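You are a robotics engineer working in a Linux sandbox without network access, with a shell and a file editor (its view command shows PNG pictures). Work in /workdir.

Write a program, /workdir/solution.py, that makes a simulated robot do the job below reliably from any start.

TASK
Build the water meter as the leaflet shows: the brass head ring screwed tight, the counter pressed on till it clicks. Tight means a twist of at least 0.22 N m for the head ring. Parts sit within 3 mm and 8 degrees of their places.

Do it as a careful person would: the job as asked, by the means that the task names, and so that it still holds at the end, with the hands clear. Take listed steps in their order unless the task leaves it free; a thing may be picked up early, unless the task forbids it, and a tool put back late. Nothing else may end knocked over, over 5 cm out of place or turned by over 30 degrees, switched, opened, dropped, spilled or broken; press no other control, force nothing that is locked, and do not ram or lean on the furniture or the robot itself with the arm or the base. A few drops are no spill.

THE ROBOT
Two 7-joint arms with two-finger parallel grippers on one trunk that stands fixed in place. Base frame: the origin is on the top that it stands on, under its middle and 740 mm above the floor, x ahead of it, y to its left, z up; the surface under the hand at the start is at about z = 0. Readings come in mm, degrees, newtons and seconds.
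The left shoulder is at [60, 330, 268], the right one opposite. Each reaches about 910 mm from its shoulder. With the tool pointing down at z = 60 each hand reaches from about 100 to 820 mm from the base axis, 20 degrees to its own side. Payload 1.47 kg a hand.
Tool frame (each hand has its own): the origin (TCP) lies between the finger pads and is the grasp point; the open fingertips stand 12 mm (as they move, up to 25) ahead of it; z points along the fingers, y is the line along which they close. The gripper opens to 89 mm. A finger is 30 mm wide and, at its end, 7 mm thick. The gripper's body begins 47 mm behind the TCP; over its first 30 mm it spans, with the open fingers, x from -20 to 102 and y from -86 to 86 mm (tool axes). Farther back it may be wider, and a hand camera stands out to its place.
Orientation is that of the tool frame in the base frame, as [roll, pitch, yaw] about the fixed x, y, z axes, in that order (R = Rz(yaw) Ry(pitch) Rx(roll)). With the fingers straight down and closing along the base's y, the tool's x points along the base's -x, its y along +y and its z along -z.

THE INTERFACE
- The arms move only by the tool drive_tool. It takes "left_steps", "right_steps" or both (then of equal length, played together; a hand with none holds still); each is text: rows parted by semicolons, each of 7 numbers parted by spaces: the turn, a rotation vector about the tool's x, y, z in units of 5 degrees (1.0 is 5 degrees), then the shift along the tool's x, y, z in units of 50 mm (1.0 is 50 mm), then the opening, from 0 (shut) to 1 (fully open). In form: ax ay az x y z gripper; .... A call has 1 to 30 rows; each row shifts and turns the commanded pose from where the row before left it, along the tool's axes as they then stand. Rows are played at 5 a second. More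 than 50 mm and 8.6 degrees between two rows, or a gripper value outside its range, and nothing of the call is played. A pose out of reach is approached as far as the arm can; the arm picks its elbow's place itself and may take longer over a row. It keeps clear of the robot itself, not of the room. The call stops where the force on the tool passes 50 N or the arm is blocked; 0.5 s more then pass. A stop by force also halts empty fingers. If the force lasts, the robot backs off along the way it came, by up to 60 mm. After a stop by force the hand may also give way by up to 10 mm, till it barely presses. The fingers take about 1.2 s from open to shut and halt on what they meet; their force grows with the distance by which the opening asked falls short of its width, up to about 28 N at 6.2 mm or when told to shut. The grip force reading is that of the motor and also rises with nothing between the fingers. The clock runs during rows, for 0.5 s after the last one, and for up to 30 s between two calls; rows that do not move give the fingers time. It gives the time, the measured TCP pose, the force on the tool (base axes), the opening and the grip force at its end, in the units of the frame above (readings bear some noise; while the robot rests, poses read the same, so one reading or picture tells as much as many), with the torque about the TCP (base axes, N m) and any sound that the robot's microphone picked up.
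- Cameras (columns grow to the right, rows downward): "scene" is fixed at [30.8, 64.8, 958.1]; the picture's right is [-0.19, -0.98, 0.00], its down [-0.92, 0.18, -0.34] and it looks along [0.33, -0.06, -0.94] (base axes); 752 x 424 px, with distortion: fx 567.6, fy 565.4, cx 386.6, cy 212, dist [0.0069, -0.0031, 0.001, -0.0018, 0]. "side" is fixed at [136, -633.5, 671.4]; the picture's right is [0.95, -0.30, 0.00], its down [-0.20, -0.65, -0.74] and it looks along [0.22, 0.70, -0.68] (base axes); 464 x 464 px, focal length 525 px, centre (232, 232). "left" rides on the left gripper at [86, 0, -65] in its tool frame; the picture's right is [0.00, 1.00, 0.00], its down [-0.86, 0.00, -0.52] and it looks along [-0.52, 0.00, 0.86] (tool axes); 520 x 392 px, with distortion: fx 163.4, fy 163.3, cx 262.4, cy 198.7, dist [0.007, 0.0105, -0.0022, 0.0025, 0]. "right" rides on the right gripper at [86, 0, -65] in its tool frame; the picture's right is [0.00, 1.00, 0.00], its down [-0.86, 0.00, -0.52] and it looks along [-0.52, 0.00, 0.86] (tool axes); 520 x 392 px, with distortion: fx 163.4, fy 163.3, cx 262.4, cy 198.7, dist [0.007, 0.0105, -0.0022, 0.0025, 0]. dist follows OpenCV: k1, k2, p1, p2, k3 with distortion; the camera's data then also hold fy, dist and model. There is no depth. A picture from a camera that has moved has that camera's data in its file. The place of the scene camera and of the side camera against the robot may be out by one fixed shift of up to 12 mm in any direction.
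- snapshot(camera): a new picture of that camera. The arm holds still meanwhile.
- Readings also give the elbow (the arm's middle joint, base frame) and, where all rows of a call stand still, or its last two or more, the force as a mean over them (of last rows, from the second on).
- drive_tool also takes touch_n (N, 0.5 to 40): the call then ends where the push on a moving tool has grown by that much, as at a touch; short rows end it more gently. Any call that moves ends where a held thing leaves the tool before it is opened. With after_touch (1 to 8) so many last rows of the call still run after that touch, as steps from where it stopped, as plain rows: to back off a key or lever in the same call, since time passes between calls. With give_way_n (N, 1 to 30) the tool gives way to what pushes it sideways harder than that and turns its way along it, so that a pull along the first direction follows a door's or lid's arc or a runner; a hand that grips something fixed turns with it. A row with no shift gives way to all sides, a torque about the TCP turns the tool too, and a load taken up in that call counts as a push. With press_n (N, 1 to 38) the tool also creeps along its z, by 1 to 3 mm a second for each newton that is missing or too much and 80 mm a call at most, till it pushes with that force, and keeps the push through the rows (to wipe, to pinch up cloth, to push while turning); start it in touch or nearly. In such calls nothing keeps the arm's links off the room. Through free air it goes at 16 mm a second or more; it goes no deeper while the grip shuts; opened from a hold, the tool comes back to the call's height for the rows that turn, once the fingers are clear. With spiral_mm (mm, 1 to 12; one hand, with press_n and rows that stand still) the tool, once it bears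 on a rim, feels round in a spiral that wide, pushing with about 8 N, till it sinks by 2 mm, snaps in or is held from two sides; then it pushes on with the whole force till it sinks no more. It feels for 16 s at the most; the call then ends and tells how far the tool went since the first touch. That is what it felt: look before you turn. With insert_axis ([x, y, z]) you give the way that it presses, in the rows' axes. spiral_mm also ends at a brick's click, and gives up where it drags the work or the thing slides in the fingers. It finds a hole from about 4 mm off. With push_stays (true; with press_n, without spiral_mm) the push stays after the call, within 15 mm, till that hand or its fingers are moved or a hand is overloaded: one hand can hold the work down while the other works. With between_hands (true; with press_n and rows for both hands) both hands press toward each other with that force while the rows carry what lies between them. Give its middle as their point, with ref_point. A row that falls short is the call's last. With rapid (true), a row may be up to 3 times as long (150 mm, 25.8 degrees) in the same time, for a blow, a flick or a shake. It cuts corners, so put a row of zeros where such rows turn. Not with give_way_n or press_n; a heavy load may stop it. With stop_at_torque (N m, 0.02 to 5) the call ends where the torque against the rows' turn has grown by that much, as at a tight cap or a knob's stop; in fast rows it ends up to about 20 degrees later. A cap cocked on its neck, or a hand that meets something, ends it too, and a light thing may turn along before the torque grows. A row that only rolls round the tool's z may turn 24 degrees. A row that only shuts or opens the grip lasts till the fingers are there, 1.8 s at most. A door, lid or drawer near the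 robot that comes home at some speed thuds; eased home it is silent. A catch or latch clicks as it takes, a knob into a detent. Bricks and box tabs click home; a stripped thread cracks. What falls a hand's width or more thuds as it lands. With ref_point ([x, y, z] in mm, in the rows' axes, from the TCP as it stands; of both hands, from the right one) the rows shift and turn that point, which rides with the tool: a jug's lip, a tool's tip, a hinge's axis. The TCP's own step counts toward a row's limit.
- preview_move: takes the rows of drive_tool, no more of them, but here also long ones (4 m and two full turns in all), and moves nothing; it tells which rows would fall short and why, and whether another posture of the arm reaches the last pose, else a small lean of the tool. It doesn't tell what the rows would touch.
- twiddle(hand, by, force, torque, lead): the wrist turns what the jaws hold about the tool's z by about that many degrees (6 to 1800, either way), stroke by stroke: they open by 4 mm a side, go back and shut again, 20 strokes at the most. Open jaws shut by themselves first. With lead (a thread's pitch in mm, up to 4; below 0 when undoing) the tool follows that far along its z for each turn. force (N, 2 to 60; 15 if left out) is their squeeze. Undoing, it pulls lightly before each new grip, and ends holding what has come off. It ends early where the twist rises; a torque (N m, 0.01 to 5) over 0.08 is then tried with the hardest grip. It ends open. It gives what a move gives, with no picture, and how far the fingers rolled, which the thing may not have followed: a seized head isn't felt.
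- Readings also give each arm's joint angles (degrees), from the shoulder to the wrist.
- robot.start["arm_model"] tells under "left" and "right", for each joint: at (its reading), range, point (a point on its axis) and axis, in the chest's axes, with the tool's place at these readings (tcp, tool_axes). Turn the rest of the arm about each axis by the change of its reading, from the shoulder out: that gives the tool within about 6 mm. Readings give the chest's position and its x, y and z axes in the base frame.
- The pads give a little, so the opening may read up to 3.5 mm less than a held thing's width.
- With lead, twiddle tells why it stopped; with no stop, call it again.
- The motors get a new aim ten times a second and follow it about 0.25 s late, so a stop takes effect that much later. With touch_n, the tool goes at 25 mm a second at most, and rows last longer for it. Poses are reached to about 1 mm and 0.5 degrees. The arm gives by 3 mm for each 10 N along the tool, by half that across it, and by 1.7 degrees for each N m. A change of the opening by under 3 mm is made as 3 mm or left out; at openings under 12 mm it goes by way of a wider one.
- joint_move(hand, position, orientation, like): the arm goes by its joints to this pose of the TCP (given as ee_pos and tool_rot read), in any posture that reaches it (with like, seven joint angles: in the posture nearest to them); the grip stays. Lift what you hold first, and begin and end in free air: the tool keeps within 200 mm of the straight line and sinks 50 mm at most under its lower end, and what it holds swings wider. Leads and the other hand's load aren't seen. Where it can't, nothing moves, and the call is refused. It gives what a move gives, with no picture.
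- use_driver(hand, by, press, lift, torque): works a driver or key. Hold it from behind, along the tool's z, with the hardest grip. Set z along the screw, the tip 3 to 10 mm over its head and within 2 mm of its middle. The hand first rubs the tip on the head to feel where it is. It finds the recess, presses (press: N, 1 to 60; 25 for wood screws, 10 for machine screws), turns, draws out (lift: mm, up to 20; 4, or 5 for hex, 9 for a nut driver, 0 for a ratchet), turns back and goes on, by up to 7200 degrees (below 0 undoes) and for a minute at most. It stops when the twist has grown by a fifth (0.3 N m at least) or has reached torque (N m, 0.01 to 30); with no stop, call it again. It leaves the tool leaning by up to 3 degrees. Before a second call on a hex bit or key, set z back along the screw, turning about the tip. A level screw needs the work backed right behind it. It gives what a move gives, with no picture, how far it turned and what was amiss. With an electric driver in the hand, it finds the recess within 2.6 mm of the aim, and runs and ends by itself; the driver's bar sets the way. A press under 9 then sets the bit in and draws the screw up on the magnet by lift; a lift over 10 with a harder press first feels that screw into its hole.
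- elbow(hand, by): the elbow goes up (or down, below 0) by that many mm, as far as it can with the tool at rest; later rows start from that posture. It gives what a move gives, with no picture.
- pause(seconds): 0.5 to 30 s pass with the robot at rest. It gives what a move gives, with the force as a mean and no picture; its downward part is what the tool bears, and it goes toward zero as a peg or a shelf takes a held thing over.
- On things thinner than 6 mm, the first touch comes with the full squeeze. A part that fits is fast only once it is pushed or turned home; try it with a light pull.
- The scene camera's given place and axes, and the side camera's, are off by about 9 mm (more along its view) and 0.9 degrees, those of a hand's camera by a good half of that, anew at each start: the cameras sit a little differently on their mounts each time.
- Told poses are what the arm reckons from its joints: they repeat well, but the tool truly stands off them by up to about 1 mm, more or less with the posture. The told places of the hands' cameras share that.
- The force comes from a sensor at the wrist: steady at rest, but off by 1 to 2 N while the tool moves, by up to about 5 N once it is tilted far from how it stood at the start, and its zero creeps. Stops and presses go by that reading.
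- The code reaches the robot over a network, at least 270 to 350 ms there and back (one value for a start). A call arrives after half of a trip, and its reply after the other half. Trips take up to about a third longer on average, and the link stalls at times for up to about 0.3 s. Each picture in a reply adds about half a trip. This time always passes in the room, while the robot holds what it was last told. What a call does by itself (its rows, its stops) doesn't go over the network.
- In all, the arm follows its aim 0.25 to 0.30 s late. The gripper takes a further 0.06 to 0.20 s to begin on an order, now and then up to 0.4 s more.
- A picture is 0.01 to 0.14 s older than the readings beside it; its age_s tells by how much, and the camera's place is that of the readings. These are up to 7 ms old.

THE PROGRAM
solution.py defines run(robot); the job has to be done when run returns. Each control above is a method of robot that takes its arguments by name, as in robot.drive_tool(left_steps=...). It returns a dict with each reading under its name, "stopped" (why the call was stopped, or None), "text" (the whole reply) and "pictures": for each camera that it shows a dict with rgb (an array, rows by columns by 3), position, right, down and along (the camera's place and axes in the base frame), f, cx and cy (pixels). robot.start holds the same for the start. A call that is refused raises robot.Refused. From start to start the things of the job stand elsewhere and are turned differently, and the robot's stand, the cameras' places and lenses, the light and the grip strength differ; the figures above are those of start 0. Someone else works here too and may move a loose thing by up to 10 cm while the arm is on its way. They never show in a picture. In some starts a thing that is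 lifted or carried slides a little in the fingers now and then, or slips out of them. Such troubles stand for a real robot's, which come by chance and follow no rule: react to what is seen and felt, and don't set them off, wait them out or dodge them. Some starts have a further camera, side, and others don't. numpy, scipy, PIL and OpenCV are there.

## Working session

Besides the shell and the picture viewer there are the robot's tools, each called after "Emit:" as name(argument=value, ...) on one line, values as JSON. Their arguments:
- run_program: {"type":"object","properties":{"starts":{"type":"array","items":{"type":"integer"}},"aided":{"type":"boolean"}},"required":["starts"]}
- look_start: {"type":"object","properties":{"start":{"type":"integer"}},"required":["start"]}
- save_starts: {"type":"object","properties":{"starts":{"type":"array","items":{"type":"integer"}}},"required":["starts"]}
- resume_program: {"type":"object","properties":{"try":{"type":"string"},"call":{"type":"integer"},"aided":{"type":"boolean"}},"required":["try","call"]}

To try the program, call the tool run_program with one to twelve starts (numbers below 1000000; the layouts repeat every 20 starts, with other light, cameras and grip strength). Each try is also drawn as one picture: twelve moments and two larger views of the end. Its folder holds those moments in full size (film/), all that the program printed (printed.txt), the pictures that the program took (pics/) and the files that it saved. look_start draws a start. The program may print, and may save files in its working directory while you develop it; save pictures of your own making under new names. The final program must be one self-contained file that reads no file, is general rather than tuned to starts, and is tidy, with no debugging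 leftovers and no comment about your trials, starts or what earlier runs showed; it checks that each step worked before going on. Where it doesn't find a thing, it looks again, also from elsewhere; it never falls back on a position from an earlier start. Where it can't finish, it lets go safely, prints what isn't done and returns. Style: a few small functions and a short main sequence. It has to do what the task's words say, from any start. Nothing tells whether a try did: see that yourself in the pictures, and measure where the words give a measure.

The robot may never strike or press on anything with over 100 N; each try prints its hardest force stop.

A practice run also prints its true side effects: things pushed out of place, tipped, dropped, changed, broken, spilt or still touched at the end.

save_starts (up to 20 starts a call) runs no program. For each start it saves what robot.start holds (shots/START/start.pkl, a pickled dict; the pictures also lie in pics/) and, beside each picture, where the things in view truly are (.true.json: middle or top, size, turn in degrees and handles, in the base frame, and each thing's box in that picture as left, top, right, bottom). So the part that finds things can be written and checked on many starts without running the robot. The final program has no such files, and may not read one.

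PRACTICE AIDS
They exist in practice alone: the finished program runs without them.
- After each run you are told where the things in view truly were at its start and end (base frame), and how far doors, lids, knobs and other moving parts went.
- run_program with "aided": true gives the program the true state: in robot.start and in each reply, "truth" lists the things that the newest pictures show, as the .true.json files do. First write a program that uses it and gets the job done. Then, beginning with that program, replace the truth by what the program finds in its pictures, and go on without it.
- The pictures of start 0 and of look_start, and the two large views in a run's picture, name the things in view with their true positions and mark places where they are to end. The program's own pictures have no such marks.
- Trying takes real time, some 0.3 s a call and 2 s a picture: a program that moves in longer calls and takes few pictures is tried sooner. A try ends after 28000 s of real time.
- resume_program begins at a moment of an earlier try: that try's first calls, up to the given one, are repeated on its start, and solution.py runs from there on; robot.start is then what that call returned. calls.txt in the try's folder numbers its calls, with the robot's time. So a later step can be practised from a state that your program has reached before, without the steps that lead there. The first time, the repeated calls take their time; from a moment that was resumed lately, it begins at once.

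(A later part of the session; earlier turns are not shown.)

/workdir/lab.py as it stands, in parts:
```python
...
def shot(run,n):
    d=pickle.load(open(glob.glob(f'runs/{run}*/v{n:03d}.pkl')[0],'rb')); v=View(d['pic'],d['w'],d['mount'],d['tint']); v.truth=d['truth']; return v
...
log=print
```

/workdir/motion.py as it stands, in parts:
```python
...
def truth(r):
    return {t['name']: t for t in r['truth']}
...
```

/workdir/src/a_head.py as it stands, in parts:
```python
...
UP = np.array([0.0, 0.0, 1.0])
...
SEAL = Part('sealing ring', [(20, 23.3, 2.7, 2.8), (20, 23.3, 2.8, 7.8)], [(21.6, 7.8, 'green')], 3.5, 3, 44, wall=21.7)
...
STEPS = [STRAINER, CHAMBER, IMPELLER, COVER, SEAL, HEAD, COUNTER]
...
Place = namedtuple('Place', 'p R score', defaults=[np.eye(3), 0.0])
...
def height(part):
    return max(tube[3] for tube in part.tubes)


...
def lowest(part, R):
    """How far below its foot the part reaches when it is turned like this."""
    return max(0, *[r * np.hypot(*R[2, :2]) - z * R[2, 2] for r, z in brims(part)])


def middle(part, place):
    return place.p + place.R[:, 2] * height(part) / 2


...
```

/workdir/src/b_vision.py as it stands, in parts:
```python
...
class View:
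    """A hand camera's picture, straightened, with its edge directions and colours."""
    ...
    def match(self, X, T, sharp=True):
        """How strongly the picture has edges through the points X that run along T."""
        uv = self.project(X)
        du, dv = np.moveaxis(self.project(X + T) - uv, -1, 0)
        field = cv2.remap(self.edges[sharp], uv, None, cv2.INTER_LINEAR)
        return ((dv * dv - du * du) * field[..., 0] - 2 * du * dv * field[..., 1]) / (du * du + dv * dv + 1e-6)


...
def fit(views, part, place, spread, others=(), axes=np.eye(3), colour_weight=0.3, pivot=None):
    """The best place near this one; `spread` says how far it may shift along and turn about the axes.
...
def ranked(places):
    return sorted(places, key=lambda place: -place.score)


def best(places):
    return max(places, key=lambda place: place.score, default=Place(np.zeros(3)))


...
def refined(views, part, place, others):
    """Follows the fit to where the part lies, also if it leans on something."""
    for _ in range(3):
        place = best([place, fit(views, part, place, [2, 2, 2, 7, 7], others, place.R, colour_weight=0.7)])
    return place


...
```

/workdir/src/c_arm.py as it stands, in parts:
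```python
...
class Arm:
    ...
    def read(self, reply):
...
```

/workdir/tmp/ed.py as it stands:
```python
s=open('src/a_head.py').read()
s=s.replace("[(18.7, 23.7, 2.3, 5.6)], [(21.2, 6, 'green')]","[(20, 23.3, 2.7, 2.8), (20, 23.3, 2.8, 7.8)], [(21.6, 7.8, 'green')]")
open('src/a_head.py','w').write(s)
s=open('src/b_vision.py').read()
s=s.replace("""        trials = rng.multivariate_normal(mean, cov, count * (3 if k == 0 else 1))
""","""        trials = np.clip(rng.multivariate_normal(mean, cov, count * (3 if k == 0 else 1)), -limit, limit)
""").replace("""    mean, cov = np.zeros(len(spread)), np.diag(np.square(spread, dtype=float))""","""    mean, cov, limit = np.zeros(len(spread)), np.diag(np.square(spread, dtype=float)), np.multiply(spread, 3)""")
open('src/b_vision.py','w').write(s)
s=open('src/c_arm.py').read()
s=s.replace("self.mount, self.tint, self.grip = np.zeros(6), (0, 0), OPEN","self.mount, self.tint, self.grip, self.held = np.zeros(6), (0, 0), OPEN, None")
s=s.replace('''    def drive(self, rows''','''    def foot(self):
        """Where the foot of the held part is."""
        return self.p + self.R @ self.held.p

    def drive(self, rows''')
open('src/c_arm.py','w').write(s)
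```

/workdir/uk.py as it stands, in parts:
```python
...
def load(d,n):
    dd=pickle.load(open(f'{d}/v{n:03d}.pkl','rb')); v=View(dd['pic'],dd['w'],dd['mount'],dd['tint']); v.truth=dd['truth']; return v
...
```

```bash
cd /workdir; cat src/c_arm.py; cat src/e_debug.py; cat ed.py; cat lg.sh; cat sm.py
```

```text
# ---------------------------------------------------------------- moving

# Capsules (link, from, to, radius) round an arm whose joints stand at zero, from its shoulder, and round the trunk.
LINKS = [
    (0, (0, 0, -240), (0, 0, -120), 48), (1, (0, -10, -90), (0, -15, 0), 46),
    (2, (0, 20, 0), (0, 88, 0), 46), (2, (0, 88, 0), (0, 88, 130), 44), (2, (0, 88, 130), (0, 0, 135), 46),
    (2, (0, 0, 135), (0, 0, 200), 48), (3, (0, 0, 200), (52, 35, 293), 48), (3, (52, 35, 293), (52, -70, 293), 48),
    (4, (52, -70, 293), (-25, -65, 360), 46), (4, (-25, -65, 360), (-25, 0, 380), 44),
    (4, (-25, 0, 380), (-25, 0, 490), 42), (5, (-25, 0, 490), (-25, -65, 570), 34),
    (5, (-25, -65, 570), (-25, -60, 635), 36), (6, (-25, -60, 635), (-25, 20, 635), 42),
    (6, (-25, 20, 635), (-101, 0, 625), 42), (6, (-101, 0, 625), (-101, 0, 750), 42)]
TRUNK = [((0, 0, 10), (0, 0, 60), 47), ((62, 0, 95), (-70, 0, 95), 30), ((-5, 0, 110), (-195, 0, 700), 16),
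         ((-140, -40, 770), (-140, 40, 770), 90), ((-10, 330, 25), (-20, 330, 25), 28), ((-10, -330, 25), (-20, -330, 25), 28)]
# Balls round the column under a shoulder, from the shoulder, as the robot's own check of its moves takes it.
COLUMN = np.array([(16, 0, -207, 51), (10, 0, -141, 46), *[(0, 0, z, 48) for z in (-103, -68, -33, 0)]])
JOINT_WEIGHT = np.array([1.0, 1.0, 0.8, 0.8, 0.5, 0.5, 0.3])
YAWS = np.arange(-180, 180, 10.0)


def beads(a, b, radius):
    count = int(np.ceil(np.linalg.norm(np.subtract(a, b)) / radius)) + 1
    return np.c_[np.linspace(a, b, count), np.full(count, radius)]


def hand_balls(opening):
    y = opening / 2
    half = np.array([(0, y + 5, 10, 12), (0, y + 12, -18, 17), (0, y + 24, -50, 19), (0, 24, -92, 38)])
    return np.vstack([half, half * [1, -1, 1, 1], (92, 0, -72, 26), (60, 0, -100, 14)])


def guard_balls(opening):
    """The zone round a hand that the robot keeps off its columns."""
    half = np.array([(0, opening / 2 - 5, 11, 41), (0, 45, -51, 39)])
    return np.vstack([half, half * [1, -1, 1, 1], (0, 0, -92, 77), (90, 0, -78, 39), (0, 0, -143, 64)])


def facing(yaw, lean=0.0):
    """Tool axes with the fingers down, leaning about the line along which they close."""
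    return Rot.from_euler('yz', np.stack(np.broadcast_arrays(180.0 - lean, yaw), -1), degrees=True).as_matrix()


def lean_of(up):
    """The lean at which this direction in the tool's frame points upward."""
    return (np.degrees(np.arctan2(-up[0], -up[2])) - 50) % 360 - 310


def gaps(A, ra, B, rb):
    """The least distance between two sets of balls, for each posture."""
    squares = (A * A).sum(-1)[..., None] + (B * B).sum(-1)[..., None, :] - 2 * A @ np.swapaxes(B, -1, -2)
    return (np.sqrt(np.maximum(squares, 0)) - ra[:, None] - rb).min((1, 2))


class Chain:
    """Kinematics and rough shape of an arm, for many postures at once."""

    def __init__(self, model, chest):
        self.at, (self.low, self.high) = np.array(model['at']), np.array(model['range']).T
        self.points, self.tcp = np.add(model['point'], chest), np.add(model['tcp'], chest)
        self.axes = model['axis'] / np.linalg.norm(model['axis'], axis=1, keepdims=True)
        self.tool = Rot.from_matrix(np.transpose(model['tool_axes'])).as_matrix()
        (R,), (t,) = self.frames(np.zeros((1, 7)))
        balls = [(k, ball) for k, *capsule in LINKS for ball in beads(*capsule)]
        mirror = [1, -np.sign(self.points[0, 1]), 1]
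        self.balls = np.array([[*(ball[:3] * mirror + self.points[0] - t[k]) @ R[k], ball[3]] for k, ball in balls])
        self.link = np.array([k for k, _ in balls] + [7] * len(hand_balls(0)))

    def frames(self, q):
        R, t = np.tile(np.eye(3), (len(q), 8, 1, 1)), np.zeros((len(q), 8, 3))
        angle, K = np.radians(q - self.at)[..., None, None], np.cross(np.eye(3), self.axes[:, None])
        turn = np.eye(3) + np.sin(angle) * K + (1 - np.cos(angle)) * (K @ K)
        for i in range(7):
            R[:, i + 1] = R[:, i] @ turn[:, i]
            t[:, i + 1] = t[:, i] + (R[:, i] - R[:, i + 1]) @ self.points[i]
        return R, t

    def forward(self, q):
        R, t = self.frames(np.atleast_2d(q))
        return R[:, 7] @ self.tcp + t[:, 7], R[:, 7] @ self.tool

    def inverse(self, p, axes, q, rounds=30):
        """Postures near q that reach the poses, and which of them do."""
        low, high = self.low + 9, self.high - 9
        for k in range(rounds + 1):
            R, t = self.frames(q)
            tcp = R[:, 7] @ self.tcp + t[:, 7]
            error = np.c_[(p - tcp) / 300, Rot.from_matrix(axes @ (R[:, 7] @ self.tool).transpose(0, 2, 1)).as_rotvec()]
            if k == rounds:
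                return q, np.abs(error).max(1) < 1e-3
            A = np.einsum('nkij,kj->nki', R[:, :7], self.axes)
            P = np.einsum('nkij,kj->nki', R[:, :7], self.points) + t[:, :7]
            J = np.concatenate([np.cross(A, tcp[:, None] - P) / 300, A], 2)
            for _ in range(2):
                step = (J @ np.linalg.solve(J.transpose(0, 2, 1) @ J + 1e-3 * np.eye(6), error[..., None]))[..., 0]
                J[((q <= low) & (step < 0)) | ((q >= high) & (step > 0))] = 0
            step *= np.minimum(1, 0.5 / (np.abs(step).max(1, keepdims=True) + 1e-9))
            q = np.clip(q + np.degrees(step), low, high)

    def shape(self, q, opening):
        R, t = self.frames(np.atleast_2d(q))
        hand = hand_balls(opening)
        balls = np.r_[self.balls, np.c_[hand[:, :3] @ self.tool.T + self.tcp, hand[:, 3]]]
        return np.einsum('nkij,kj->nki', R[:, self.link], balls[:, :3]) + t[:, self.link], balls[:, 3]


class Arm:
    def __init__(self, cell, side):
        self.cell, self.robot, self.side = cell, cell.robot, side
        self.chain = Chain(self.robot.start['arm_model'][side], self.robot.start['chest position'])
        self.outward = np.sign(self.chain.points[0, 1])
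        self.mount, self.tint, self.grip, self.held, self.sounds = np.zeros(6), (0, 0), OPEN, None, ''
        self.read(self.robot.start)
        self.aim = self.p, self.R

    def read(self, reply):
        self.reply, self.width = reply, reply[self.side + '_width']
        self.p, self.q = np.array(reply[self.side + '_ee_pos']), np.array(reply[self.side + '_joint angles'])
        self.R = Rot.from_euler('xyz', reply[self.side + '_tool_rot'], degrees=True).as_matrix()
        self.sounds += str(reply.get('heard') or '')
        note_reply(self)  #DBG
        if self.held and (self.width < 1 or 'left the tool' in str(reply['stopped'])):
            name = self.cell.todo()[0].name
            self.cell.places[name], self.held, self.aim = Place(self.foot() * [1, 1, 0], score=1), None, (self.p, self.R)
            raise Slipped(f'the {name} slipped out')

    def foot(self):
        """Where the foot of the held part is."""
        return self.p + self.R @ self.held.p

    def drive(self, rows, **options):
        """Plays rows of turn and shift at the present grip; tells why they were stopped."""
        for i in range(0, len(rows), 30):
            text = '; '.join(' '.join(f'{v:.5f}' for v in (*row, self.grip / OPEN)) for row in rows[i:i + 30])
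            self.read(self.robot.drive_tool(**{self.side + '_steps': text}, **options))
            if self.reply['stopped']:
                self.aim = self.p, self.R
                return self.reply['stopped']

    def go(self, p, R=None, step=25.0, **options):
        """Moves in a straight line; tells whether the tool got there."""
        (start, axes), R = self.aim, self.aim[1] if R is None else R
        turn = Rot.from_matrix(axes.T @ R).as_rotvec(degrees=True)
        n = int(np.ceil(max(1, np.linalg.norm(p - start) / step, np.linalg.norm(turn) / 6)))
        rows = [[*turn / n / 5, *(p - start) @ axes @ turned(turn * i / n) / n / 50] for i in range(n)]
        there = not self.drive(rows, **options) and np.linalg.norm(self.p - p) < 3
        self.aim = (p, R) if there else (self.p, self.R)
        return there

    def shift(self, by, **options):
        return self.go(self.aim[0] + by, **options)

    def rest(self):
        self.read(self.robot.pause(seconds=0.5))

    def home_in(self, p, step=2.5):
        """Brings the measured TCP to p, unless it feels the same touch twice; gives how far it is short."""
        for touch in range(3, 9):
            before = self.p
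            self.shift(p - self.p, step=step, touch_n=touch)
            self.rest()
            if min(np.linalg.norm(self.p - p), np.linalg.norm(self.p - before)) < 0.6:
                break
        return np.linalg.norm(self.p - p)

    def roomward(self, p):
        """The level direction from p in which the hand has more room: off its column, or to the middle of its reach."""
        way = (p - self.chain.points[0]) * [1, 1, 0]
        if np.linalg.norm(way) > 170:
            way = np.array([300.1 - p[0], 150 * self.outward - p[1], 0])
        return way / np.linalg.norm(way)

    def rise(self, level, step=15):
        """Goes up to the level, and steps aside where the robot's own body is in the way."""
        for attempt in range(6):
            if self.aim[0][2] > level - 1 or self.shift(UP * (level - self.aim[0][2]), step=step):
                return
            if attempt: log('rise short', self.p)  #DBG
            if attempt:
                self.shift(self.roomward(self.p) * 25 + UP * 10, step=step)
        raise Stuck('the hand cannot rise')

        self.grip = min(opening, OPEN)
        self.drive([[0] * 6])

    def picture(self):
        self.rest()
        reply = self.robot.snapshot(camera=self.side)
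        note_truth(reply)  #DBG
        return reply['pictures'][self.side]

    def look(self):
        picture = self.picture()
        note_picture(self, picture)  #DBG
        return View(picture, self.width, self.mount, self.tint)

    def room(self, q):
        """How far each posture keeps from the robot itself, the table, the leaflet and the things on the table."""
        other, cell = self.cell.other(self), self.cell
        (Y,), ry = other.chain.shape(other.q, other.width)
        (X, r), k = self.chain.shape(q, self.width), self.chain.link
        hand, middle = k == 7, (k == 3) | (k == 4)
        pairs = [((k > 4) & ~hand, k <= 2), (hand, (k == 2) | middle), (middle, k == 0)]
        (p, R), guard = self.chain.forward(q), guard_balls(self.width)
        columns = np.vstack([COLUMN + [*arm.chain.points[0], 0] for arm in cell.arms])
        bulk, things = (k > 1) & (r > 18), cell.obstacles()
        return np.min([*[gaps(X[:, a], r[a], X[:, b], r[b]) for a, b in pairs],
                       gaps(guard[:, :3] @ R.transpose(0, 2, 1) + p[:, None], guard[:, 3], columns[:, :3], columns[:, 3]) + 25,
                       gaps(X[:, k > 1], r[k > 1], np.r_[cell.trunk[:, :3], Y], np.r_[cell.trunk[:, 3], ry]),
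                       gaps(X[:, bulk], r[bulk], things[:, :3], things[:, 3]) + 22,
                       (X[..., 2] - r)[:, bulk & (r > 20)].min(1) + 10,
                       ((cell.front - X[..., 0] + 0.58 * np.minimum(X[..., 2], 330)) * 0.86 - r).min(1) + 20,
                       (cell.half_width - np.abs(X[..., 1] - cell.centre[1]) - r).min(1)], 0)

    def aloft(self, q):
        """In which postures the fingertips and what they hold pass over everything on the table."""
        points = [(x, y * (self.width / 2 + 7), tip(self.width)) for x in (-15, 15) for y in (-1, 1)]
        if self.held:
            points += list(rims(self.cell.todo()[0]) @ self.held.R.T + self.held.p)
        p, R = self.chain.forward(q)
        X = points @ R.transpose(0, 2, 1) + p[:, None]
        over_meter = np.linalg.norm((X - self.cell.centre)[..., :2], axis=-1) < 50
        return (X[..., 2] > np.maximum(57, over_meter * (self.cell.top() + 6))).all(1)

    def postures(self, path, R, least=27):
        """Postures at the start of any of the tool paths (n, stops, 3) from which it can be followed with room to spare.
        Gives them with the number of their path and a price, which is high for little room or for flipping the wrist."""
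        k = np.repeat(np.arange(len(R)), max(30, 200 // len(R)))
        q = rng.uniform(self.chain.low, self.chain.high, (len(k), 7))
        q[::4] = self.q + rng.normal(0, 20, q[::4].shape)
        room = np.full(len(k), 45.0)
        for stop in reversed(range(path.shape[1])):
            if len(k):
                q, reached = self.chain.inverse(path[k, stop], R[k], q)
                room = np.minimum(room, self.room(q)) * reached
                q, k, room = q[room > least], k[room > least], room[room > least]
        return q, k, 400 * (q[:, 5] * (self.q[5] if self.held else 1) < 0) - 10 * room

    def leg(self, a, b):
        """Postures on the way from a to b; with a part in the hand they neither tilt nor lift it, if that can be helped."""
        q = np.linspace(a, b, int(np.linalg.norm((b - a) * JOINT_WEIGHT) / 3) + 2)
        if self.held:
            p, R = self.chain.forward(q)
            p[:, 2], up = np.linspace(p[0, 2], p[-1, 2], len(q)), np.linspace(R[0, 2], R[-1, 2], len(q))
            up = np.einsum('nij,nj->ni', R, up / np.linalg.norm(up, axis=1, keepdims=True))
            for axes in (Rot.from_rotvec(np.cross(up, UP)).as_matrix() @ R, R):
                level = self.chain.inverse(p, axes, q, 8)[0]
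                if np.abs(np.diff(level, axis=0)).max() < 20:
                    return level[1:]
        return q[1:]

    def route(self, goals, price, floor, ceiling, tilt, least):
        """The cheapest clear way to one of the goal postures, on a roadmap that is checked only where it is used."""
        def clear(q):
            p, R = self.chain.forward(q)
            return ((self.room(q) > least) & self.aloft(q) & (p[:, 2] > floor) & (p[:, 2] < ceiling)
                    & (-R[:, 2, 2] > np.cos(np.radians(tilt))))
        n, least = 900, min(least, self.room(self.q[None])[0] - 3)
        mix = rng.uniform(0, 1, (n, 1))
        seeds = self.q * mix + goals[rng.integers(len(goals), size=n)] * (1 - mix) + rng.normal(0, 60, (n, 7)) * rng.random((n, 1))
        p, R = self.chain.forward(seeds)
        p[:, 2] = rng.uniform(floor + 20, min(ceiling - 20, floor + 200), n)
        yaw = np.degrees(np.arctan2(R[:, 1, 1], R[:, 0, 1])) - 90
        leans = [lean_of(R[2]) for R in self.chain.forward(np.r_[self.q[None], goals])[1]]
        spare = 0 if self.held else 15
        q, reached = self.chain.inverse(p, facing(yaw, rng.uniform(min(leans) - spare, max(leans) + spare, n)), seeds, 15)
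        nodes, ends = np.r_[self.q[None], goals, q[reached & clear(q)]], slice(1, len(goals) + 1)
        D = cdist(nodes * JOINT_WEIGHT, nodes * JOINT_WEIGHT)
        cost = np.where(D <= np.sort(D, 1)[:, min(20, len(D) - 1), None], 15 + D + D * D / 400, 0)
        cost[0, ends], checked = 15 + D[0, ends], set()
        for _ in range(400):
            total, before = dijkstra(csr_matrix(cost), directed=False, indices=0, return_predecessors=True)
            way = [1 + np.argmin(total[ends] + price)]
            if np.isinf(total[way[0]]):
                return None
            while way[0]:
                way.insert(0, before[way[0]])
            for a, b in set(zip(way, way[1:])) - checked:
                if clear(self.leg(nodes[a], nodes[b]))[:-1].all():
                    checked.add((a, b))
                else:
                    cost[a, b] = cost[b, a] = 0
            if set(zip(way, way[1:])) <= checked:
                return nodes[way], way[-1] - 1

    def joint_move(self, q):
        (p,), (R,) = self.chain.forward(q)
        self.read(self.robot.joint_move(hand=self.side, position=p.tolist(), like=q.tolist(),
                                        orientation=Rot.from_matrix(R).as_euler('xyz', degrees=True).tolist()))
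        self.aim = (self.p, self.R) if self.reply['stopped'] else (p, R)
        return not self.reply['stopped']

    def follow(self, way):
        """Goes along the way in short moves, slowly with a part in the hand; tells whether it got through."""
        for a, b in zip(way, way[1:]):
            stops = self.leg(a, b)[::-7 if self.held else -16][::-1]
            for q, p, R in zip(stops, *self.chain.forward(stops)):
                if self.held and not self.go(p, R, step=18) and 'force' in str(self.reply['stopped']):
                    return False
                if self.held and np.abs(self.q - q).max() < 10:
                    continue
                if self.held: log('   posture', (self.q - q).round(), np.linalg.norm(self.p - p).round())  #DBG
                try:
                    if not self.joint_move(q):
                        return False
                except self.robot.Refused:
                    log('refused', q.round(), self.room(q[None]), np.allclose(q, stops[-1]))  #DBG
                    if np.allclose(q, stops[-1]):
                        return False
        return True

    def travel(self, goals, price, floor=125, tilt=80):
        """Goes to one of the goal postures with the TCP above the floor; gives its number."""
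        usable = np.flatnonzero(self.aloft(goals)) if len(goals) else []
        if not len(usable):
            raise Stuck('a place is out of reach')
        self.rise(floor + 5)
        for k, least in enumerate((26, 28, 36, 45, 24, 30)):
            best = usable[np.argsort(np.linalg.norm((goals[usable] - self.q) * JOINT_WEIGHT, axis=1) + price[usable])[:150]]
            floor = min(floor, self.chain.forward(goals[best])[0][:, 2].min() - 3)
            plan = self.route(goals[best], price[best], floor, max(floor + 140, self.p[2] + 40) + 90 * k, tilt + 15 * k, least)
            if plan is None: log('no route', k)  #DBG
            if plan and self.follow(plan[0]):
                return best[plan[1]]
            price = price + 300 * (np.abs(goals - goals[best[plan[1] if plan else 0]])[:, :6].max(1) < 25)
        raise Stuck('the arm finds no way')

    def visit(self, p, yaws=YAWS, leans=(0, 12, 24), **options):
        """Brings the fingers to point at p from there, at any of the yaws."""
        for lean in leans:
            R = facing(np.array(yaws, float), lean)
            q, _, price = self.postures((p - R[:, :, 2] * [p[2], p[2], 0])[:, None], R)
            if len(q):
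                break
        self.travel(q, price, **options)

import pickle, time
np.set_printoptions(suppress=True, precision=2, linewidth=200)
TRUTH, SHOTS, CLOCK = {}, [], [0]
def log(*a):
    with open('log.txt', 'a') as f: print(*a, file=f)
def note_reply(arm):
    r = arm.reply; CLOCK[0] = r.get('clock')
    ex = {k: r[k] for k in ('stopped', 'heard', 'fingers rolled', 'strokes') if r.get(k)}
    if r.get('truth'): note_truth(r)
    if ex: log('   *', r.get('clock'), arm.side, arm.p.round(1), 'w', arm.width, 'F', r[arm.side + '_ft_force'], str(ex).replace('the force on the tool changed by as much as was asked', 'touch').split('; the commanded')[0].replace("{'stopped': ", '')[:200])
def note_truth(reply):
    TRUTH.clear(); TRUTH.update({t['name']: t for t in reply.get('truth', [])})
def note_picture(arm, picture):
    SHOTS.append(dict(pic=picture, w=arm.width, mount=arm.mount, tint=arm.tint, truth=dict(TRUTH), side=arm.side, aim=arm.aim))
    pickle.dump(SHOTS[-1], open(f'v{len(SHOTS):03d}.pkl', 'wb')); SHOTS[-1] = None
def compare(tag, part, place, views=(), *extra, model=None):
    t = TRUTH.get('water meter body' if part is BODY else part.name)
    mid = place.p + place.R[:, 2] * (22 if part is BODY else height(part) / 2)
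    txt = f"err {(mid - t['centre']).round(1)} tt {t['tilt']}" if t else ''
    log(f'v{len(SHOTS):03d} {tag:7s}{part.name[:9]:10s} q {place.score:.2f} p {place.p.round(1)} t {np.degrees(np.arccos(np.clip(place.R[2, 2], -1, 1))):.0f}', txt, *extra)
    for i, v in enumerate(views):
        cv2.imwrite(f'o{len(SHOTS):03d}_{tag}{i}.jpg', overlay(v, model or part, place, half=90, zoom=1.5))
def mark(tag, cell, part):
    log('== mark', tag, part.name, CLOCK[0])
    state = dict(clock=CLOCK[0], front=cell.front, centre=cell.centre, built=len(cell.built), places={k: tuple(v) for k, v in cell.places.items()},
                 arms=[(a.mount, a.tint, a.grip, a.held and tuple(a.held), a.aim) for a in cell.arms], q=[a.q for a in cell.arms])
    pickle.dump(state, open(f'state_{tag}_{[p.name for p in STEPS].index(part.name)}_{CLOCK[0]:.0f}.pkl', 'wb'))
def restore(robot, state):
    cell = Cell(robot); cell.half_width = 840; cell.front, cell.centre = state['front'], state['centre']
    cell.built = ([BODY] + STEPS)[:state['built']]; cell.places = {k: Place(*v) for k, v in state['places'].items()}
    cell.homes = dict(cell.places)
    for a, (mount, tint, grip, held, aim) in zip(cell.arms, state['arms']):
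        a.mount, a.tint, a.grip, a.held, a.aim = mount, tint, grip, held and Place(*held), aim
    return cell
def truly(arm, part, tag=''):
    arm.picture(); t = TRUTH.get(part.name)
    log('   true', tag, t and (t['centre'], t['foot_top_z'], t['tilt']), 'tcp', arm.p.round(1), 'w', arm.width, arm.reply[arm.side + '_gripper_force'])
def go_on(cell):
    going = True
    while going and cell.todo():
        going = persist(cell, build)
    persist(cell, withdraw)
V,A,T,H='src/b_vision.py','src/c_arm.py','src/d_task.py','src/a_head.py'
def sub(f,a,b):
    s=open(f).read(); assert s.count(a)==1,(f,a,s.count(a)); open(f,'w').write(s.replace(a,b))
def swap(f,first,nxt,new):
    s=open(f).read(); assert s.count(first)==1,(first,s.count(first)); i=s.index(first); j=s.index(nxt,i+1) if nxt else len(s)
    open(f,'w').write(s[:i]+new+s[j:])
#!/bin/bash
# lg.sh RUN FROMPATTERN NLINES [exclude]
grep -v -E "${4:-survey|mount|down}" runs/$1/log.txt | sed -E 's/ +/ /g; s/ F \[[^]]*\]//; s/stopped in row [0-9]+ \((left|right) hand\): //' | cut -c1-170 | awk -v p="$2" '$0~p{f=1} f' | head -$3
import sys,glob,re,collections
mins=collections.defaultdict(list)
for pat in sys.argv[1:]:
  for d in sorted(glob.glob(f'runs/{pat}*'),key=lambda s:int(s.split('start')[1])):
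    L=open(d+'/log.txt').read().split('\n'); out=[]; cnt=collections.Counter()
    for i,l in enumerate(L):
        l=re.sub(' +',' ',l)
        m=re.match(r'(v\d+) (find|level|same|meter|seated|ring|counter|survey|caught) ?(\S+).*? q ([\d.-]+)',l)
        if m: mins[m[2],m[3]].append((float(m[4]),d.split('start')[1]+m[1]))
        if l.startswith('STUCK'): out.append(f'L{i+1} '+l[6:])
        elif 'passed its limit' in l or 'blocked' in l or 'thud' in l or 'crack' in l: out.append(f'L{i+1}'+re.sub(r' F \[.*?\]','',l)[:130])
        elif 'left the tool' in l and not re.search(r'w (7|[0-9]{2})\.',l): out.append(f'L{i+1}'+l.split(' F ')[0]+' LEFT')
        elif 'true level' in l: out.append(f'L{i+1} unhook')
        elif re.match(r'v\d+ tilted',l): out.append(f'L{i+1} '+l[:90])
        for k in ('refused','no route','rise short','it sank','meter2'):
            if k in l: cnt[k]+=1
        if 'fingers rolled' in l: cnt['roll']+=int(float(re.search(r"rolled': ([\d.-]+)",l)[1]))
    print('##',d[5:],dict(cnt)); [print('  ',o) for o in out]
for tag in ('survey','find','level','same','meter','seated'):
    print(tag,' '.join(f"{p[:5]} {min(v)[0]}@{min(v)[1]}" for (t,p),v in mins.items() if t==tag))
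```

```bash
cd /workdir; ls runs | tail -12; ./lg.sh 074_start105 "seal" 140
```

```text
073_start104
073_start106
073_start11
073_start25
074_start101
074_start105
074_start107
074_start108
074_start109
074_start11
074_start110
074_start112
== mark build sealing ring 364.3
v025 find sealing r q 2.23 p [ 161.7 -327.9 3. ] t 0 err [ 0.7 0.1 -2.1] tt 0
approach right tried 6 trouble 853.0 2862.0 price 475.0 [-0.37 0.44 -0.82] [ 13.5 21.7 -23.53] room [89.84] [ 58. -100. -83. 157. -52. 102. -87.] 62.0
v027 level sealing r q 2.16 p [ 161.4 -328.4 5.1] t 0 err [ 0.4 -0.4 0. ] tt 0 [2.25 2.03] 0.98
v028 level sealing r q 2.05 p [ 161.6 -328.4 6. ] t 0 err [ 0.6 -0.4 0.9] tt 0 [2.25 2.06 2. ] 1.0
== mark grip sealing ring 407.1
 posture [ -3. 16. 3. 1. 9. -13. -7.] 1.0
v029 same sealing r q 0.67 p [ 269.8 -105.4 98.5] t 0 err [-0.2 -0.4 7.4] tt 14
v029 slid sealing r q 1.31 p [ 271.6 -105.2 98.4] t 21 err [ 0.2 -0.1 7. ] tt 14
STUCK the sealing ring has shifted in the fingers
 * 431.3 right [ 178. -313.1 109.6] w 3.6 "touch
 * 437.4 right [ 176.5 -312. 39.6] w 0.0 "touch
STUCK the sealing ring slipped out
== mark build sealing ring 439.9
v031 seated sealing r q 0.06 p [266.1 -72.6 41.3] t 0 err [106.1 256.4 33.2] tt 8
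v031 caught sealing r q 0.04 p [263.3 -72.5 57.3] t 22 err [102.3 255.4 48.9] tt 8
v032 find sealing r q 1.87 p [ 158.6 -329.8 3. ] t 0 err [-1.4 -0.8 -5.1] tt 8
approach right tried 11 trouble 1398.0 3847.0 price 1057.0 [-0.37 -0.44 -0.82] [ 13.5 -21.7 -23.53] room [86.4] [ 87. -53. -69. 158. -48. 97. -167.] 46.0
v034 level sealing r q 1.73 p [ 160.4 -330. 6.5] t 0 err [ 0.4 -1. -1.6] tt 8 [1.9 1.57] 1.02
v035 level sealing r q 1.68 p [ 160.3 -329.7 6.6] t 0 err [ 0.3 -0.7 -1.5] tt 8 [1.91 1.59 1.64] 1.03
== mark grip sealing ring 487.2
 * 498.0 right [ 205.1 -198.9 130. ] w 0.0 'the held thing left the tool
STUCK the sealing ring slipped out
== mark build sealing ring 499.2
v037 seated sealing r q 0.07 p [266. -71.9 40.5] t 0 err [ 74. 115.1 29.4] tt 29
v037 caught sealing r q 0.04 p [267.2 -72.3 57.9] t 37 err [ 77. 116.3 46. ] tt 29
v038 find sealing r q 1.34 p [ 192.6 -188.6 3. ] t 0 err [ 0.6 -1.6 -8.1] tt 29
approach right tried 2 trouble 697.0 2406.0 price 318.0 [-0.42 -0.07 -0.91] [ 13.5 21.7 -23.53] room [71.18] [ 121. -78. -80. 147. -51. 91. -103.] 13.0
v040 level sealing r q 1.70 p [ 192.7 -188.7 6.6] t 0 err [ 0.7 -1.7 -4.5] tt 29 [1.95 2.03] 1.19
v041 level sealing r q 1.69 p [ 194.1 -189.1 0.4] t 0 err [ 2.1 -2.1 -10.7] tt 29 [1.24 2.22 1.88] 1.06
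== mark grip sealing ring 593.4
STUCK the sealing ring is not gripped as it should be
STUCK the sealing ring slipped out
== mark build sealing ring 601.3
v043 seated sealing r q 0.06 p [267.3 -72.9 39.8] t 0 err [ 75.3 114.1 28.7] tt 29
v043 caught sealing r q 0.03 p [268.1 -67.6 57.2] t 22 err [ 76.8 120.7 45.8] tt 29
v044 find sealing r q 1.07 p [ 194.5 -185.1 3. ] t 0 err [ 2.5 1.9 -8.1] tt 29
approach right tried 5 trouble 680.0 2074.0 price 85.0 [ 0.37 -0.21 -0.91] [ 13.5 -21.7 -23.53] room [69.14] [141. -99. -70. 162. -87. 126. 148.] 22.0
v046 level sealing r q 1.65 p [ 189. -187.6 6.6] t 0 err [-3. -0.6 -4.5] tt 29 [1.74 1.97] 1.12
v047 level sealing r q 1.57 p [ 188.2 -187.9 6.5] t 0 err [-3.8 -0.9 -4.6] tt 29 [1.73 2.05 1.45] 1.09
== mark grip sealing ring 649.5
STUCK the sealing ring is not gripped as it should be
STUCK the sealing ring slipped out
== mark build sealing ring 656.7
v049 seated sealing r q 0.09 p [267. -72. 41.2] t 0 err [ 75. 115. 31.1] tt 29
v049 caught sealing r q 0.04 p [268.9 -69.7 57.5] t 31 err [ 78.8 117.7 46.9] tt 29
v050 find sealing r q 1.14 p [ 188.4 -186.8 3. ] t 0 err [-3.6 0.2 -7.1] tt 29
approach right tried 2 trouble 813.0 2291.0 price 470.0 [-0.42 0. -0.91] [ 13.5 21.7 -23.53] room [70.68] [121. -95. -80. 147. -58. 100. -88.] 13.0
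v052 level sealing r q 1.87 p [ 192.1 -188.8 6.6] t 0 err [ 0.1 -1.8 -3.5] tt 29 [1.77 2.23] 1.11
v053 level sealing r q 1.84 p [ 193.4 -189.4 1.2] t 0 err [ 1.4 -2.4 -8.9] tt 29 [1.32 2.47 2.1 ] 1.05
== mark grip sealing ring 701.4
STUCK the sealing ring is not gripped as it should be
STUCK the sealing ring slipped out
```

```bash
cd /workdir; cat lab.py; cat th.py; ls runs/074_start105 | grep -E "^o0(3[89]|4[01])"; python -c "
import cv2,glob,numpy as np
fs=sorted(glob.glob('runs/074_start105/o038*')+glob.glob('runs/074_start105/o04[01]*'))
ims=[cv2.resize(cv2.imread(f),(330,330)) for f in fs]
while len(ims)%3: ims.append(ims[0]*0)
cv2.imwrite('tmp/a.png',np.vstack([np.hstack(ims[i:i+3]) for i in range(0,len(ims),3)]))"
```

```text
import pickle,time,sys,glob
exec(''.join(open(f).read() for f in ('src/a_head.py','src/b_vision.py','src/c_arm.py','src/d_task.py','dbg.py')))
from mont import mont
np.set_printoptions(suppress=True,precision=2,linewidth=200)
def shot(run,n):
    d=pickle.load(open(glob.glob(f'runs/{run}*/v{n:03d}.pkl')[0],'rb')); v=View(d['pic'],d['w'],d['mount'],d['tint']); v.truth=d['truth']; return v
def true(v,part):
    t=v.truth['water meter body' if part is BODY else part.name]; return Place(np.array([*t['centre'][:2],t['foot_top_z'][0]],float))
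def bgr(v): return np.uint8(np.clip(v.rgb,0,255))[...,::-1].copy()
def note_reply(a): pass
log=print
exec(open('lab.py').read())
def crop(v,c,half=int(__import__("os").environ.get("H",90)),zoom=162/int(__import__("os").environ.get("H",90)),gamma=.7):
    im=(255*(np.clip(v.rgb,0,255)/255)**gamma).astype(np.uint8)[...,::-1]
    c=np.clip(v.project(np.array(c,float)),0,[1039,783]).astype(int)
    im=cv2.copyMakeBorder(im,half,half,half,half,0)[c[1]:c[1]+2*half,c[0]:c[0]+2*half]
    return cv2.resize(im,None,fx=zoom,fy=zoom,interpolation=cv2.INTER_CUBIC)
ims=[]
for a in sys.argv[1:]:
    if '_' in a: run=a; continue
    n=int(a); v=shot(run,n); b=v.truth.get('water meter body',{'centre':[0,0,0]})['centre']
    c=v.tcp+v.tool@[0,0,35]
    if np.hypot(*(v.tcp-b)[:2])<70: c=[b[0],b[1],68]
    im=crop(v,c); cv2.putText(im,f'{run} {n}',(2,14),0,.5,(0,255,255),1); ims.append(im)
while len(ims)%4: ims.append(ims[0]*0)
cv2.imwrite('tmp/a.png',np.vstack([np.hstack(ims[i:i+4]) for i in range(0,len(ims),4)]))
o038_find0.jpg
o040_level0.jpg
o040_level1.jpg
o041_level0.jpg
o041_level1.jpg
o041_level2.jpg
```

View /workdir/tmp/a.png

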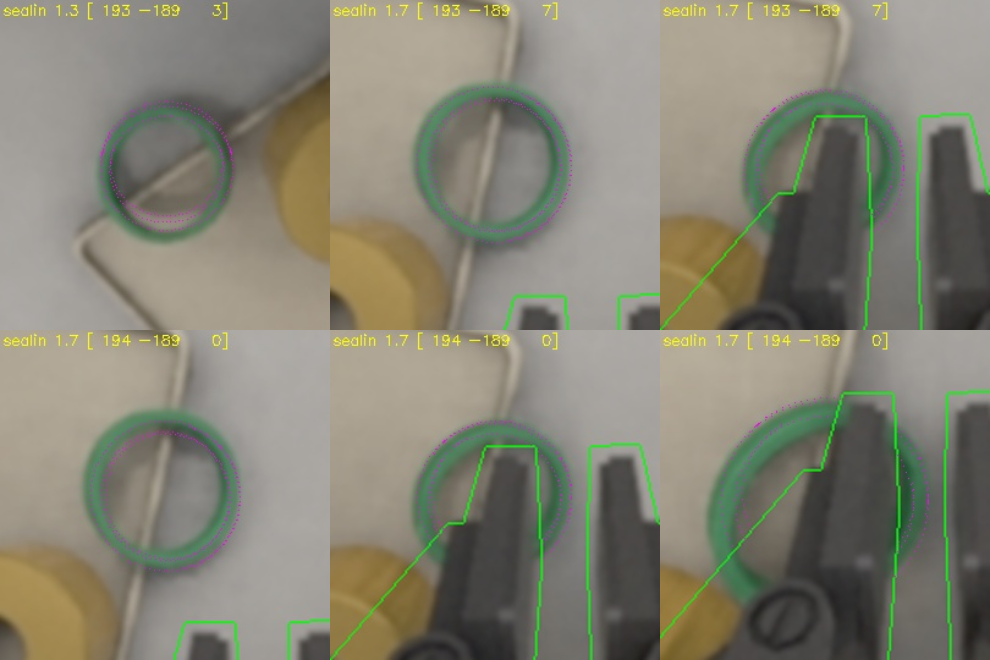

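```bash
cd /workdir; cat > t1.py <<'E'
exec(open('lab.py').read())
S=SEAL._replace(lies=20)
def rest2(views,part,spot):
    found=[]
    for R in Rot.from_euler('yz', [(0, 0), *product([part.lies], range(0, 360, 60))], degrees=True).as_matrix():
        start = Place((spot - R[:, 2] * height(part) / 2) * [1, 1, 0] + UP * (3 + lowest(part, R)), R)
        found.append(fit(views, part, start, [*(4.5 - 3 * np.abs(R[2])), 6, 6], [], R, colour_weight=0.7))
    return ranked(found)
for ns in ([38],[38,39],[38,39,40],[44,45,46],[38,44,50],[38,39,44,45,50],[32],[32,33,34],[25,26,27],[25]):
    vs=[shot('074_start105',n) for n in ns]; t=vs[0].truth['sealing ring']
    spot=np.array([*t['centre'][:2],0])+[2,-2,0]
    r=rest2(vs,S,spot); pl=best([refined(vs,S,s,[]) for s in r[:3]])
    lev=fit(vs,SEAL,Place(spot+UP*3),[2.5,2.5,1.2,0,0])
    print(ns,round(pl.score,2),round(lev.score,2),(middle(S,pl)-t['centre']).round(1),np.degrees(np.arccos(pl.R[2,2])).round(),t['tilt'],pl.R[:,2],[v.R[:,2].round(1) for v in vs])
E
python t1.py
```

```text
[38] 1.79 1.59 [ 0.9 -0.7 -0.4] 19.0 29 [-0.05  0.32  0.95] [array([-0.3, -0.4, -0.9])]
[38, 39] 2.0 1.74 [-0.9 -2.3 -3.4] 14.0 29 [0.21 0.11 0.97] [array([-0.3, -0.4, -0.9]), array([ 0.1,  0. , -1. ])]
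[38, 39, 40] 2.21 1.66 [-0.4 -2.4 -2.5] 25.0 29 [0.16 0.39 0.91] [array([-0.3, -0.4, -0.9]), array([ 0.1,  0. , -1. ]), array([ 0.1,  0. , -1. ])]
[44, 45, 46] 2.18 1.29 [-0.1 -1.7 -1.7] 28.0 29 [0.01 0.47 0.88] [array([ 0.4,  0.3, -0.9]), array([-0.1,  0.1, -1. ]), array([-0.1,  0.1, -1. ])]
[38, 44, 50] 1.89 1.25 [ 0.1 -1.8 -2.2] 28.0 29 [0.02 0.47 0.88] [array([-0.3, -0.4, -0.9]), array([ 0.4,  0.3, -0.9]), array([-0.5,  0.1, -0.9])]
[38, 39, 44, 45, 50] 1.93 1.29 [-0.1 -1.9 -1.7] 29.0 29 [0.01 0.48 0.88] [array([-0.3, -0.4, -0.9]), array([ 0.1,  0. , -1. ]), array([ 0.4,  0.3, -0.9]), array([-0.1,  0.1, -1. ]), array([-0.5,  0.1, -0.9])]
[32] 2.09 2.11 [ 0.3 -0.1 -0.1] 7.0 8 [ 0.12 -0.02  0.99] [array([-0.6, -0.2, -0.7])]
[32, 33, 34] 1.8 1.81 [ 0.7 -0.6 -2.9] 5.0 8 [-0.08 -0.02  1.  ] [array([-0.6, -0.2, -0.7]), array([-0., -0., -1.]), array([-0., -0., -1.])]
[25, 26, 27] 2.04 2.08 [ 0.4 -0.5 -2.2] 2.0 0 [-0.    0.04  1.  ] [array([-0.7,  0. , -0.7]), array([-0. ,  0.1, -1. ]), array([-0. ,  0.1, -1. ])]
[25] 2.28 2.3 [ 1.9  0.1 -0.5] 2.0 0 [-0.04  0.01  1.  ] [array([-0.7,  0. , -0.7])]
```

```bash
cd /workdir; ./lg.sh 074_start110 "build impeller" 60
```

```text
== mark build impeller 209.1
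v013 find impeller q 1.37 p [264.7 161.8 3. ] t 0 err [-1.3 0.8 -2.6] tt 0
approach left tried 1 trouble 954.0 1918.0 price 504.0 [-0. 0. -1.] [ -0. -0. -24.89] room [122.53] [ 36. -21. -0. 156. 0. 46. 6.] 50.0
v015 level impeller q 1.15 p [263.5 161.9 2.3] t 0 err [-2.5 0.9 -3.3] tt 0 [1.04 1.47] 1.12
v016 level impeller q 1.16 p [263.4 162.1 2.6] t 0 err [-2.6 1.1 -3. ] tt 0 [1.03 1.47 1.4 ] 1.14
== mark grip impeller 235.7
v017 same impeller q 1.11 p [265.7 -87.5 78.9] t 0 err [-1.3 3.5 -2.7] tt 0
v017 slid impeller q 1.13 p [265.9 -87.9 79.1] t 0 err [-1. 3. -2.5] tt 0
v017 meter body q 1.33 p [ 280.1 -125.6 0. ] t 0 err [1.1 0.4 0. ] tt 0
== mark lower impeller 254.8
 miss 42.7
 * 257.0 left [ 280.4 -127.5 122.7] w 10.8 "touch
 miss 33.9
 miss 31.3
v018 same impeller q 0.99 p [272.8 -84.2 78.9] t 0 err [-1.2 6.7 -3.7] tt 6
v018 slid impeller q 1.05 p [273.3 -87. 81.8] t 0 err [-0.6 3.9 -0.8] tt 6
v018 meter body q 1.34 p [ 279.9 -125.6 0. ] t 0 err [0.9 0.4 0. ] tt 0
== mark lower impeller 284.6
 miss 43.1
 * 287.1 left [ 280.7 -129.4 121.1] w 10.8 "touch
 miss 32.3
 miss 30.5
v019 same impeller q 0.91 p [272.6 -84. 78.2] t 0 err [-0.4 9. -5.4] tt 10
v019 slid impeller q 0.94 p [272.9 -88. 81.8] t 0 err [-0. 5. -1.8] tt 10
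v019 meter body q 1.35 p [ 279.8 -125. 0. ] t 0 err [0.8 1. 0. ] tt 0
== mark lower impeller 326.8
 miss 42.8
 * 329.3 left [ 280.5 -129.4 119.6] w 10.8 "touch
 miss 30.8
 miss 27.8
STUCK the impeller does not go in
 * 361.2 left [266.7 158.7 64.9] w 10.8 "touch
 * 363.8 left [266.6 159. 64.6] w 10.8 "touch
 true release ([269.0, 155.0, 30.0], [4.0, 56.0], 10) tcp [266.6 158.9 64.6] w 10.8 27.2
== mark build impeller 370.3
v020 seated impeller q 0.01 p [ 280.3 -123.6 30.4] t 0 err [ 8.3 -275.6 24.8] tt 0
v021 find impeller q 1.30 p [267.9 154.4 -1. ] t 2 err [-3.3 2. -6.6] tt 0
v024 rests impeller q 0.96 p [264.1 155.5 5.3] t 11 err [-3.9 1.6 -0.8] tt 0 4 [ 0.17 -0.08 0.98]
approach left tried 1 trouble 818.0 1868.0 price 368.0 [ 0. -0. -1.] [ -0. -0. -24.89] room [125.77] [ 36. -20. -1. 154. -0. 46. -155.] 49.0
v026 level impeller q 1.37 p [271.6 152.1 5.2] t 0 err [-0.4 0.1 -0.4] tt 0 [1.24 1.57] 1.02
v027 level impeller q 1.47 p [271.9 152.1 5.1] t 0 err [-0.1 0.1 -0.5] tt 0 [1.24 1.58 1.6 ] 0.99
== mark grip impeller 423.7
v028 same impeller q 0.76 p [300.5 -89.2 78.4] t 1 err [ 1.4 1.8 -0.2] tt 0
v028 slid impeller q 0.84 p [300.9 -87.9 76.2] t 1 err [ 1.8 3.1 -2.4] tt 0
v028 meter body q 1.45 p [ 279.5 -125.5 0. ] t 0 err [0.5 0.5 0. ] tt 0
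== mark lower impeller 447.4
 miss 43.2
 * 453.2 left [ 278. -127. 89.] w 10.8 "touch
 miss 0.3
 miss 0.3
 true release ([278.0, -127.0, 50.0], [26.0, 74.0], 0) tcp [ 278. -127. 89.] w 10.8 26.9
v029 seated impeller q 0.49 p [ 279. -123.2 21.5] t 0 err [ 1. 3.8 -5.1] tt 1
== mark fasten impeller 460.7
== mark build chamber cover 460.7
v030 find chamber c q 1.95 p [429.9 52.2 3. ] t 0 err [-0.1 1.2 -1.9] tt 0
approach left tried 1 trouble 1304.0 1655.0 price 854.0 [ 0. 0. -1.] [ -0. -0. -24.99] room [105.75] [ 25. -1. 12. 140. 0. 41. -114.] 31.0
v032 level chamber c q 2.07 p [430.9 52.2 3.3] t 0 err [ 0.9 1.2 -1.6] tt 0 [1.92 2.2 ] 1.0
v033 level chamber c q 1.79 p [430.7 52.1 3.9] t 0 err [ 0.7 1.1 -1. ] tt 0 [1.9 2.18 1.39] 1.01
== mark grip chamber cover 484.4
v034 same chamber c q 1.57 p [ 314.2 -104. 87.7] t 0 err [ 1.2 1. -1.2] tt 1
```

```bash
cd /workdir; cat > t2.py <<'E'
exec(open('lab.py').read())
import re,os
want=sys.argv[1]
cases=[]
for d in sorted(glob.glob('runs/0[67]*')):
    if not os.path.exists(d+'/log.txt'): continue
    for l in open(d+'/log.txt'):
        m=re.match(r'v(\d+) level +(\S+).*? q ([\d.]+) p \[(.*?)\] t (\d+) err \[(.*?)\] tt (\d+) \[(.*?)\]',l)
        if m and len(m[8].split())==3 and int(m[7])<2 and m[2].startswith(want): cases.append((d[5:],int(m[1]),m[2],float(m[3]),np.array(m[6].split(),float)))
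print(len(cases))
part=[p for p in STEPS if p.name.startswith(want)][0]
out=[]
for run,n,_,q,err in cases[-int(sys.argv[2]):]:
    try: vs=[shot(run+'/../'+run,k) if 0 else None for k in ()]; vs=[]
    except: pass
    for k in (n-2,n-1,n):
        d=pickle.load(open(f'runs/{run}/v{k:03d}.pkl','rb')); v=View(d['pic'],d['w'],d['mount'],d['tint']); v.truth=d['truth']; vs.append(v)
    t=vs[-1].truth[part.name]; c=np.array(t['centre'],float)
    s=(c+[*err[:2],0])*[1,1,0]
    alts=[fit(vs,part,Place(s+UP*z),[2.5,2.5,0.6,0,0]) for z in (0.3,5.3)]
    b=best(alts); b=best([b,fit(vs,part,b,[1,1,.7,0,0])])
    e=middle(part,b)-c
    print(run,n,q,err,'|',round(b.score,2),e.round(1),np.round([a.score for a in alts],2),t['foot_top_z'][0])
    out.append([*err,*e])
o=np.array(out); print('old',np.hypot(*o[:,:2].T).mean(),np.hypot(*o[:,:2].T).max(),o[:,2].mean(),o[:,2].std(),'new',np.hypot(*o[:,3:5].T).mean(),np.hypot(*o[:,3:5].T).max(),o[:,5].mean(),o[:,5].std())
E
time python t2.py impeller 45
```

```text
39
061_start23 16 1.88 [ 0.   0.4 -1. ] | 1.9 [-0.2  0.2 -1.2] [1.88 1.69] 0.0
061_start25 16 1.59 [-0.2  0.7 -1.9] | 1.59 [-0.2  0.7 -1.8] [1.55 1.59] 5.0
066_start4 16 1.56 [ 0.8  0.3 -0.8] | 1.57 [ 1.2  0.4 -0.9] [1.56 1.13] 0.0
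068_start0 34 1.49 [-0.5 -0.  -0.8] | 1.5 [-0.9 -0.1 -1.1] [1.49 1.04] 0.0
068_start7 34 1.88 [1.  0.5 0.1] | 2.02 [0.8 0.4 0.1] [1.88 1.37] 0.0
069_start2 52 1.78 [0.6 0.3 0.1] | 1.84 [0.6 0.3 0.2] [1.78 1.23] 0.0
069_start9 48 1.49 [ 1.3  1.1 -0.4] | 1.49 [ 1.3  1.2 -0.4] [1.43 1.49] 5.0
071_start16 62 1.2 [ 0.2 -0.5 -0.6] | 1.21 [-0.2 -0.3 -0.7] [1.11 1.2 ] 5.0
071_start2 62 1.66 [ 0.7  0.1 -0.2] | 1.75 [ 0.5 -0.4 -0.5] [1.66 1.17] 0.0
071_start9 49 1.44 [ 1.  -0.2 -0.9] | 1.52 [ 0.8 -0.1 -1.2] [1.26 1.44] 5.0
072_start11 22 1.54 [0.3 0.2 0.2] | 1.54 [0.3 0.2 0.2] [1.05 1.54] 5.0
072_start11 27 1.62 [-0.   0.4  0.1] | 1.63 [-0.   0.4  0.2] [1.23 1.62] 5.0
072_start11 35 1.55 [ 0.5  0.4 -0.3] | 1.55 [ 0.5  0.4 -0.3] [1.29 1.55] 5.0
072_start11 50 1.64 [-0.9  0.3 -0.5] | 1.68 [-0.9  0.3 -0.5] [1.5  1.64] 5.0
072_start18 16 1.34 [-0.6  0.4 -1.2] | 1.41 [-0.8  0.6 -1.5] [1.25 1.35] 5.0
072_start25 21 1.66 [ 0.4 -1.  -0.7] | 1.69 [ 0.4 -1.  -0.6] [1.47 1.66] 5.0
072_start25 26 1.67 [-0.5  0.9 -2. ] | 1.67 [-0.5  0.9 -2. ] [1.65 1.67] 5.0
072_start25 34 1.62 [-0.4  0.5 -1. ] | 1.62 [-0.4  0.5 -1. ] [1.49 1.62] 5.0
072_start25 42 1.67 [-0.3 -0.7 -0.6] | 1.67 [-0.2 -0.6 -0.5] [1.43 1.67] 5.0
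072_start25 50 1.83 [ 0.6 -0.3 -0.5] | 1.84 [ 0.6 -0.3 -0.5] [1.44 1.83] 5.0
072_start25 58 1.34 [-1.9  0.3 -2.6] | 1.35 [-1.5  0.2 -2.1] [1.33 1.35] 5.0
072_start9 38 1.66 [-0.8 -0.8 -0.6] | 1.75 [-0.7 -0.8 -0.3] [1.52 1.66] 5.0
073_start100 16 1.64 [-1.7 -0.3 -1.2] | 1.66 [-1.7 -0.3 -1.2] [1.64 1.25] 0.0
073_start101 16 1.82 [0.9 1.5 0.6] | 1.84 [0.9 1.4 0.5] [1.42 1.82] 5.0
073_start102 16 1.68 [ 0.2 -0.7 -1.2] | 1.76 [ 0.2 -0.9 -1.5] [1.68 1.3 ] 0.0
073_start103 16 1.58 [-0.6 -0.3 -1.2] | 1.63 [-1.9 -1.3 -3.2] [1.6  1.41] 0.0
073_start104 22 1.75 [-0.7 -0.7 -1.1] | 1.84 [-0.8 -0.7 -1.1] [1.75 1.58] 0.0
073_start106 25 1.38 [-2.2 -0.4 -1.1] | 1.42 [-2.5 -0.4 -1.5] [1.31 1.39] 5.0
073_start11 16 1.54 [-0.1  0.2  0.2] | 1.57 [-0.   0.3  0. ] [1.2  1.53] 5.0
073_start25 32 1.38 [-0.8  1.4 -1.8] | 1.38 [-0.7  1.5 -1.8] [1.37 1.38] 5.0
074_start101 16 1.78 [0.6 1.  0.4] | 1.79 [0.6 1.  0.4] [1.36 1.77] 5.0
074_start105 16 1.06 [-0.8  0.  -1.1] | 1.07 [-0.9  0.1 -1.3] [0.99 1.06] 5.0
074_start107 16 1.82 [ 1.  -0.3  0.2] | 1.94 [-0.1 -0.3 -0.5] [1.82 1.71] 0.0
074_start108 16 1.36 [-2.6  1.6 -2. ] | 1.46 [-2.6  1.8 -2.2] [1.31 1.38] 5.0
074_start109 24 1.48 [ 0.1 -0.5 -0.4] | 1.52 [ 0.1 -0.4 -0.4] [1.25 1.47] 5.0
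074_start11 31 1.7 [ 0.  -0.1  0.2] | 1.7 [ 0.  -0.1  0.2] [1.3 1.7] 5.0
074_start110 16 1.16 [-2.6  1.1 -3. ] | 1.25 [-2.7  1.2 -3.2] [1.16 1.16] 5.0
074_start110 27 1.47 [-0.1  0.1 -0.5] | 1.47 [-0.1  0.1 -0.5] [1.31 1.47] 5.0
074_start112 16 1.69 [-0.5  0.5 -0.4] | 1.74 [-0.6  0.6 -0.4] [1.44 1.69] 5.0
old 0.9955283562942743 3.0528675044947495 -0.7564102564102564 0.8072729884267924 new 1.0376988202527808 3.2123735416890358 -0.8776544750100647 0.891834418302245
real	0m24.174s
user	0m25.054s
sys	0m0.494s
```

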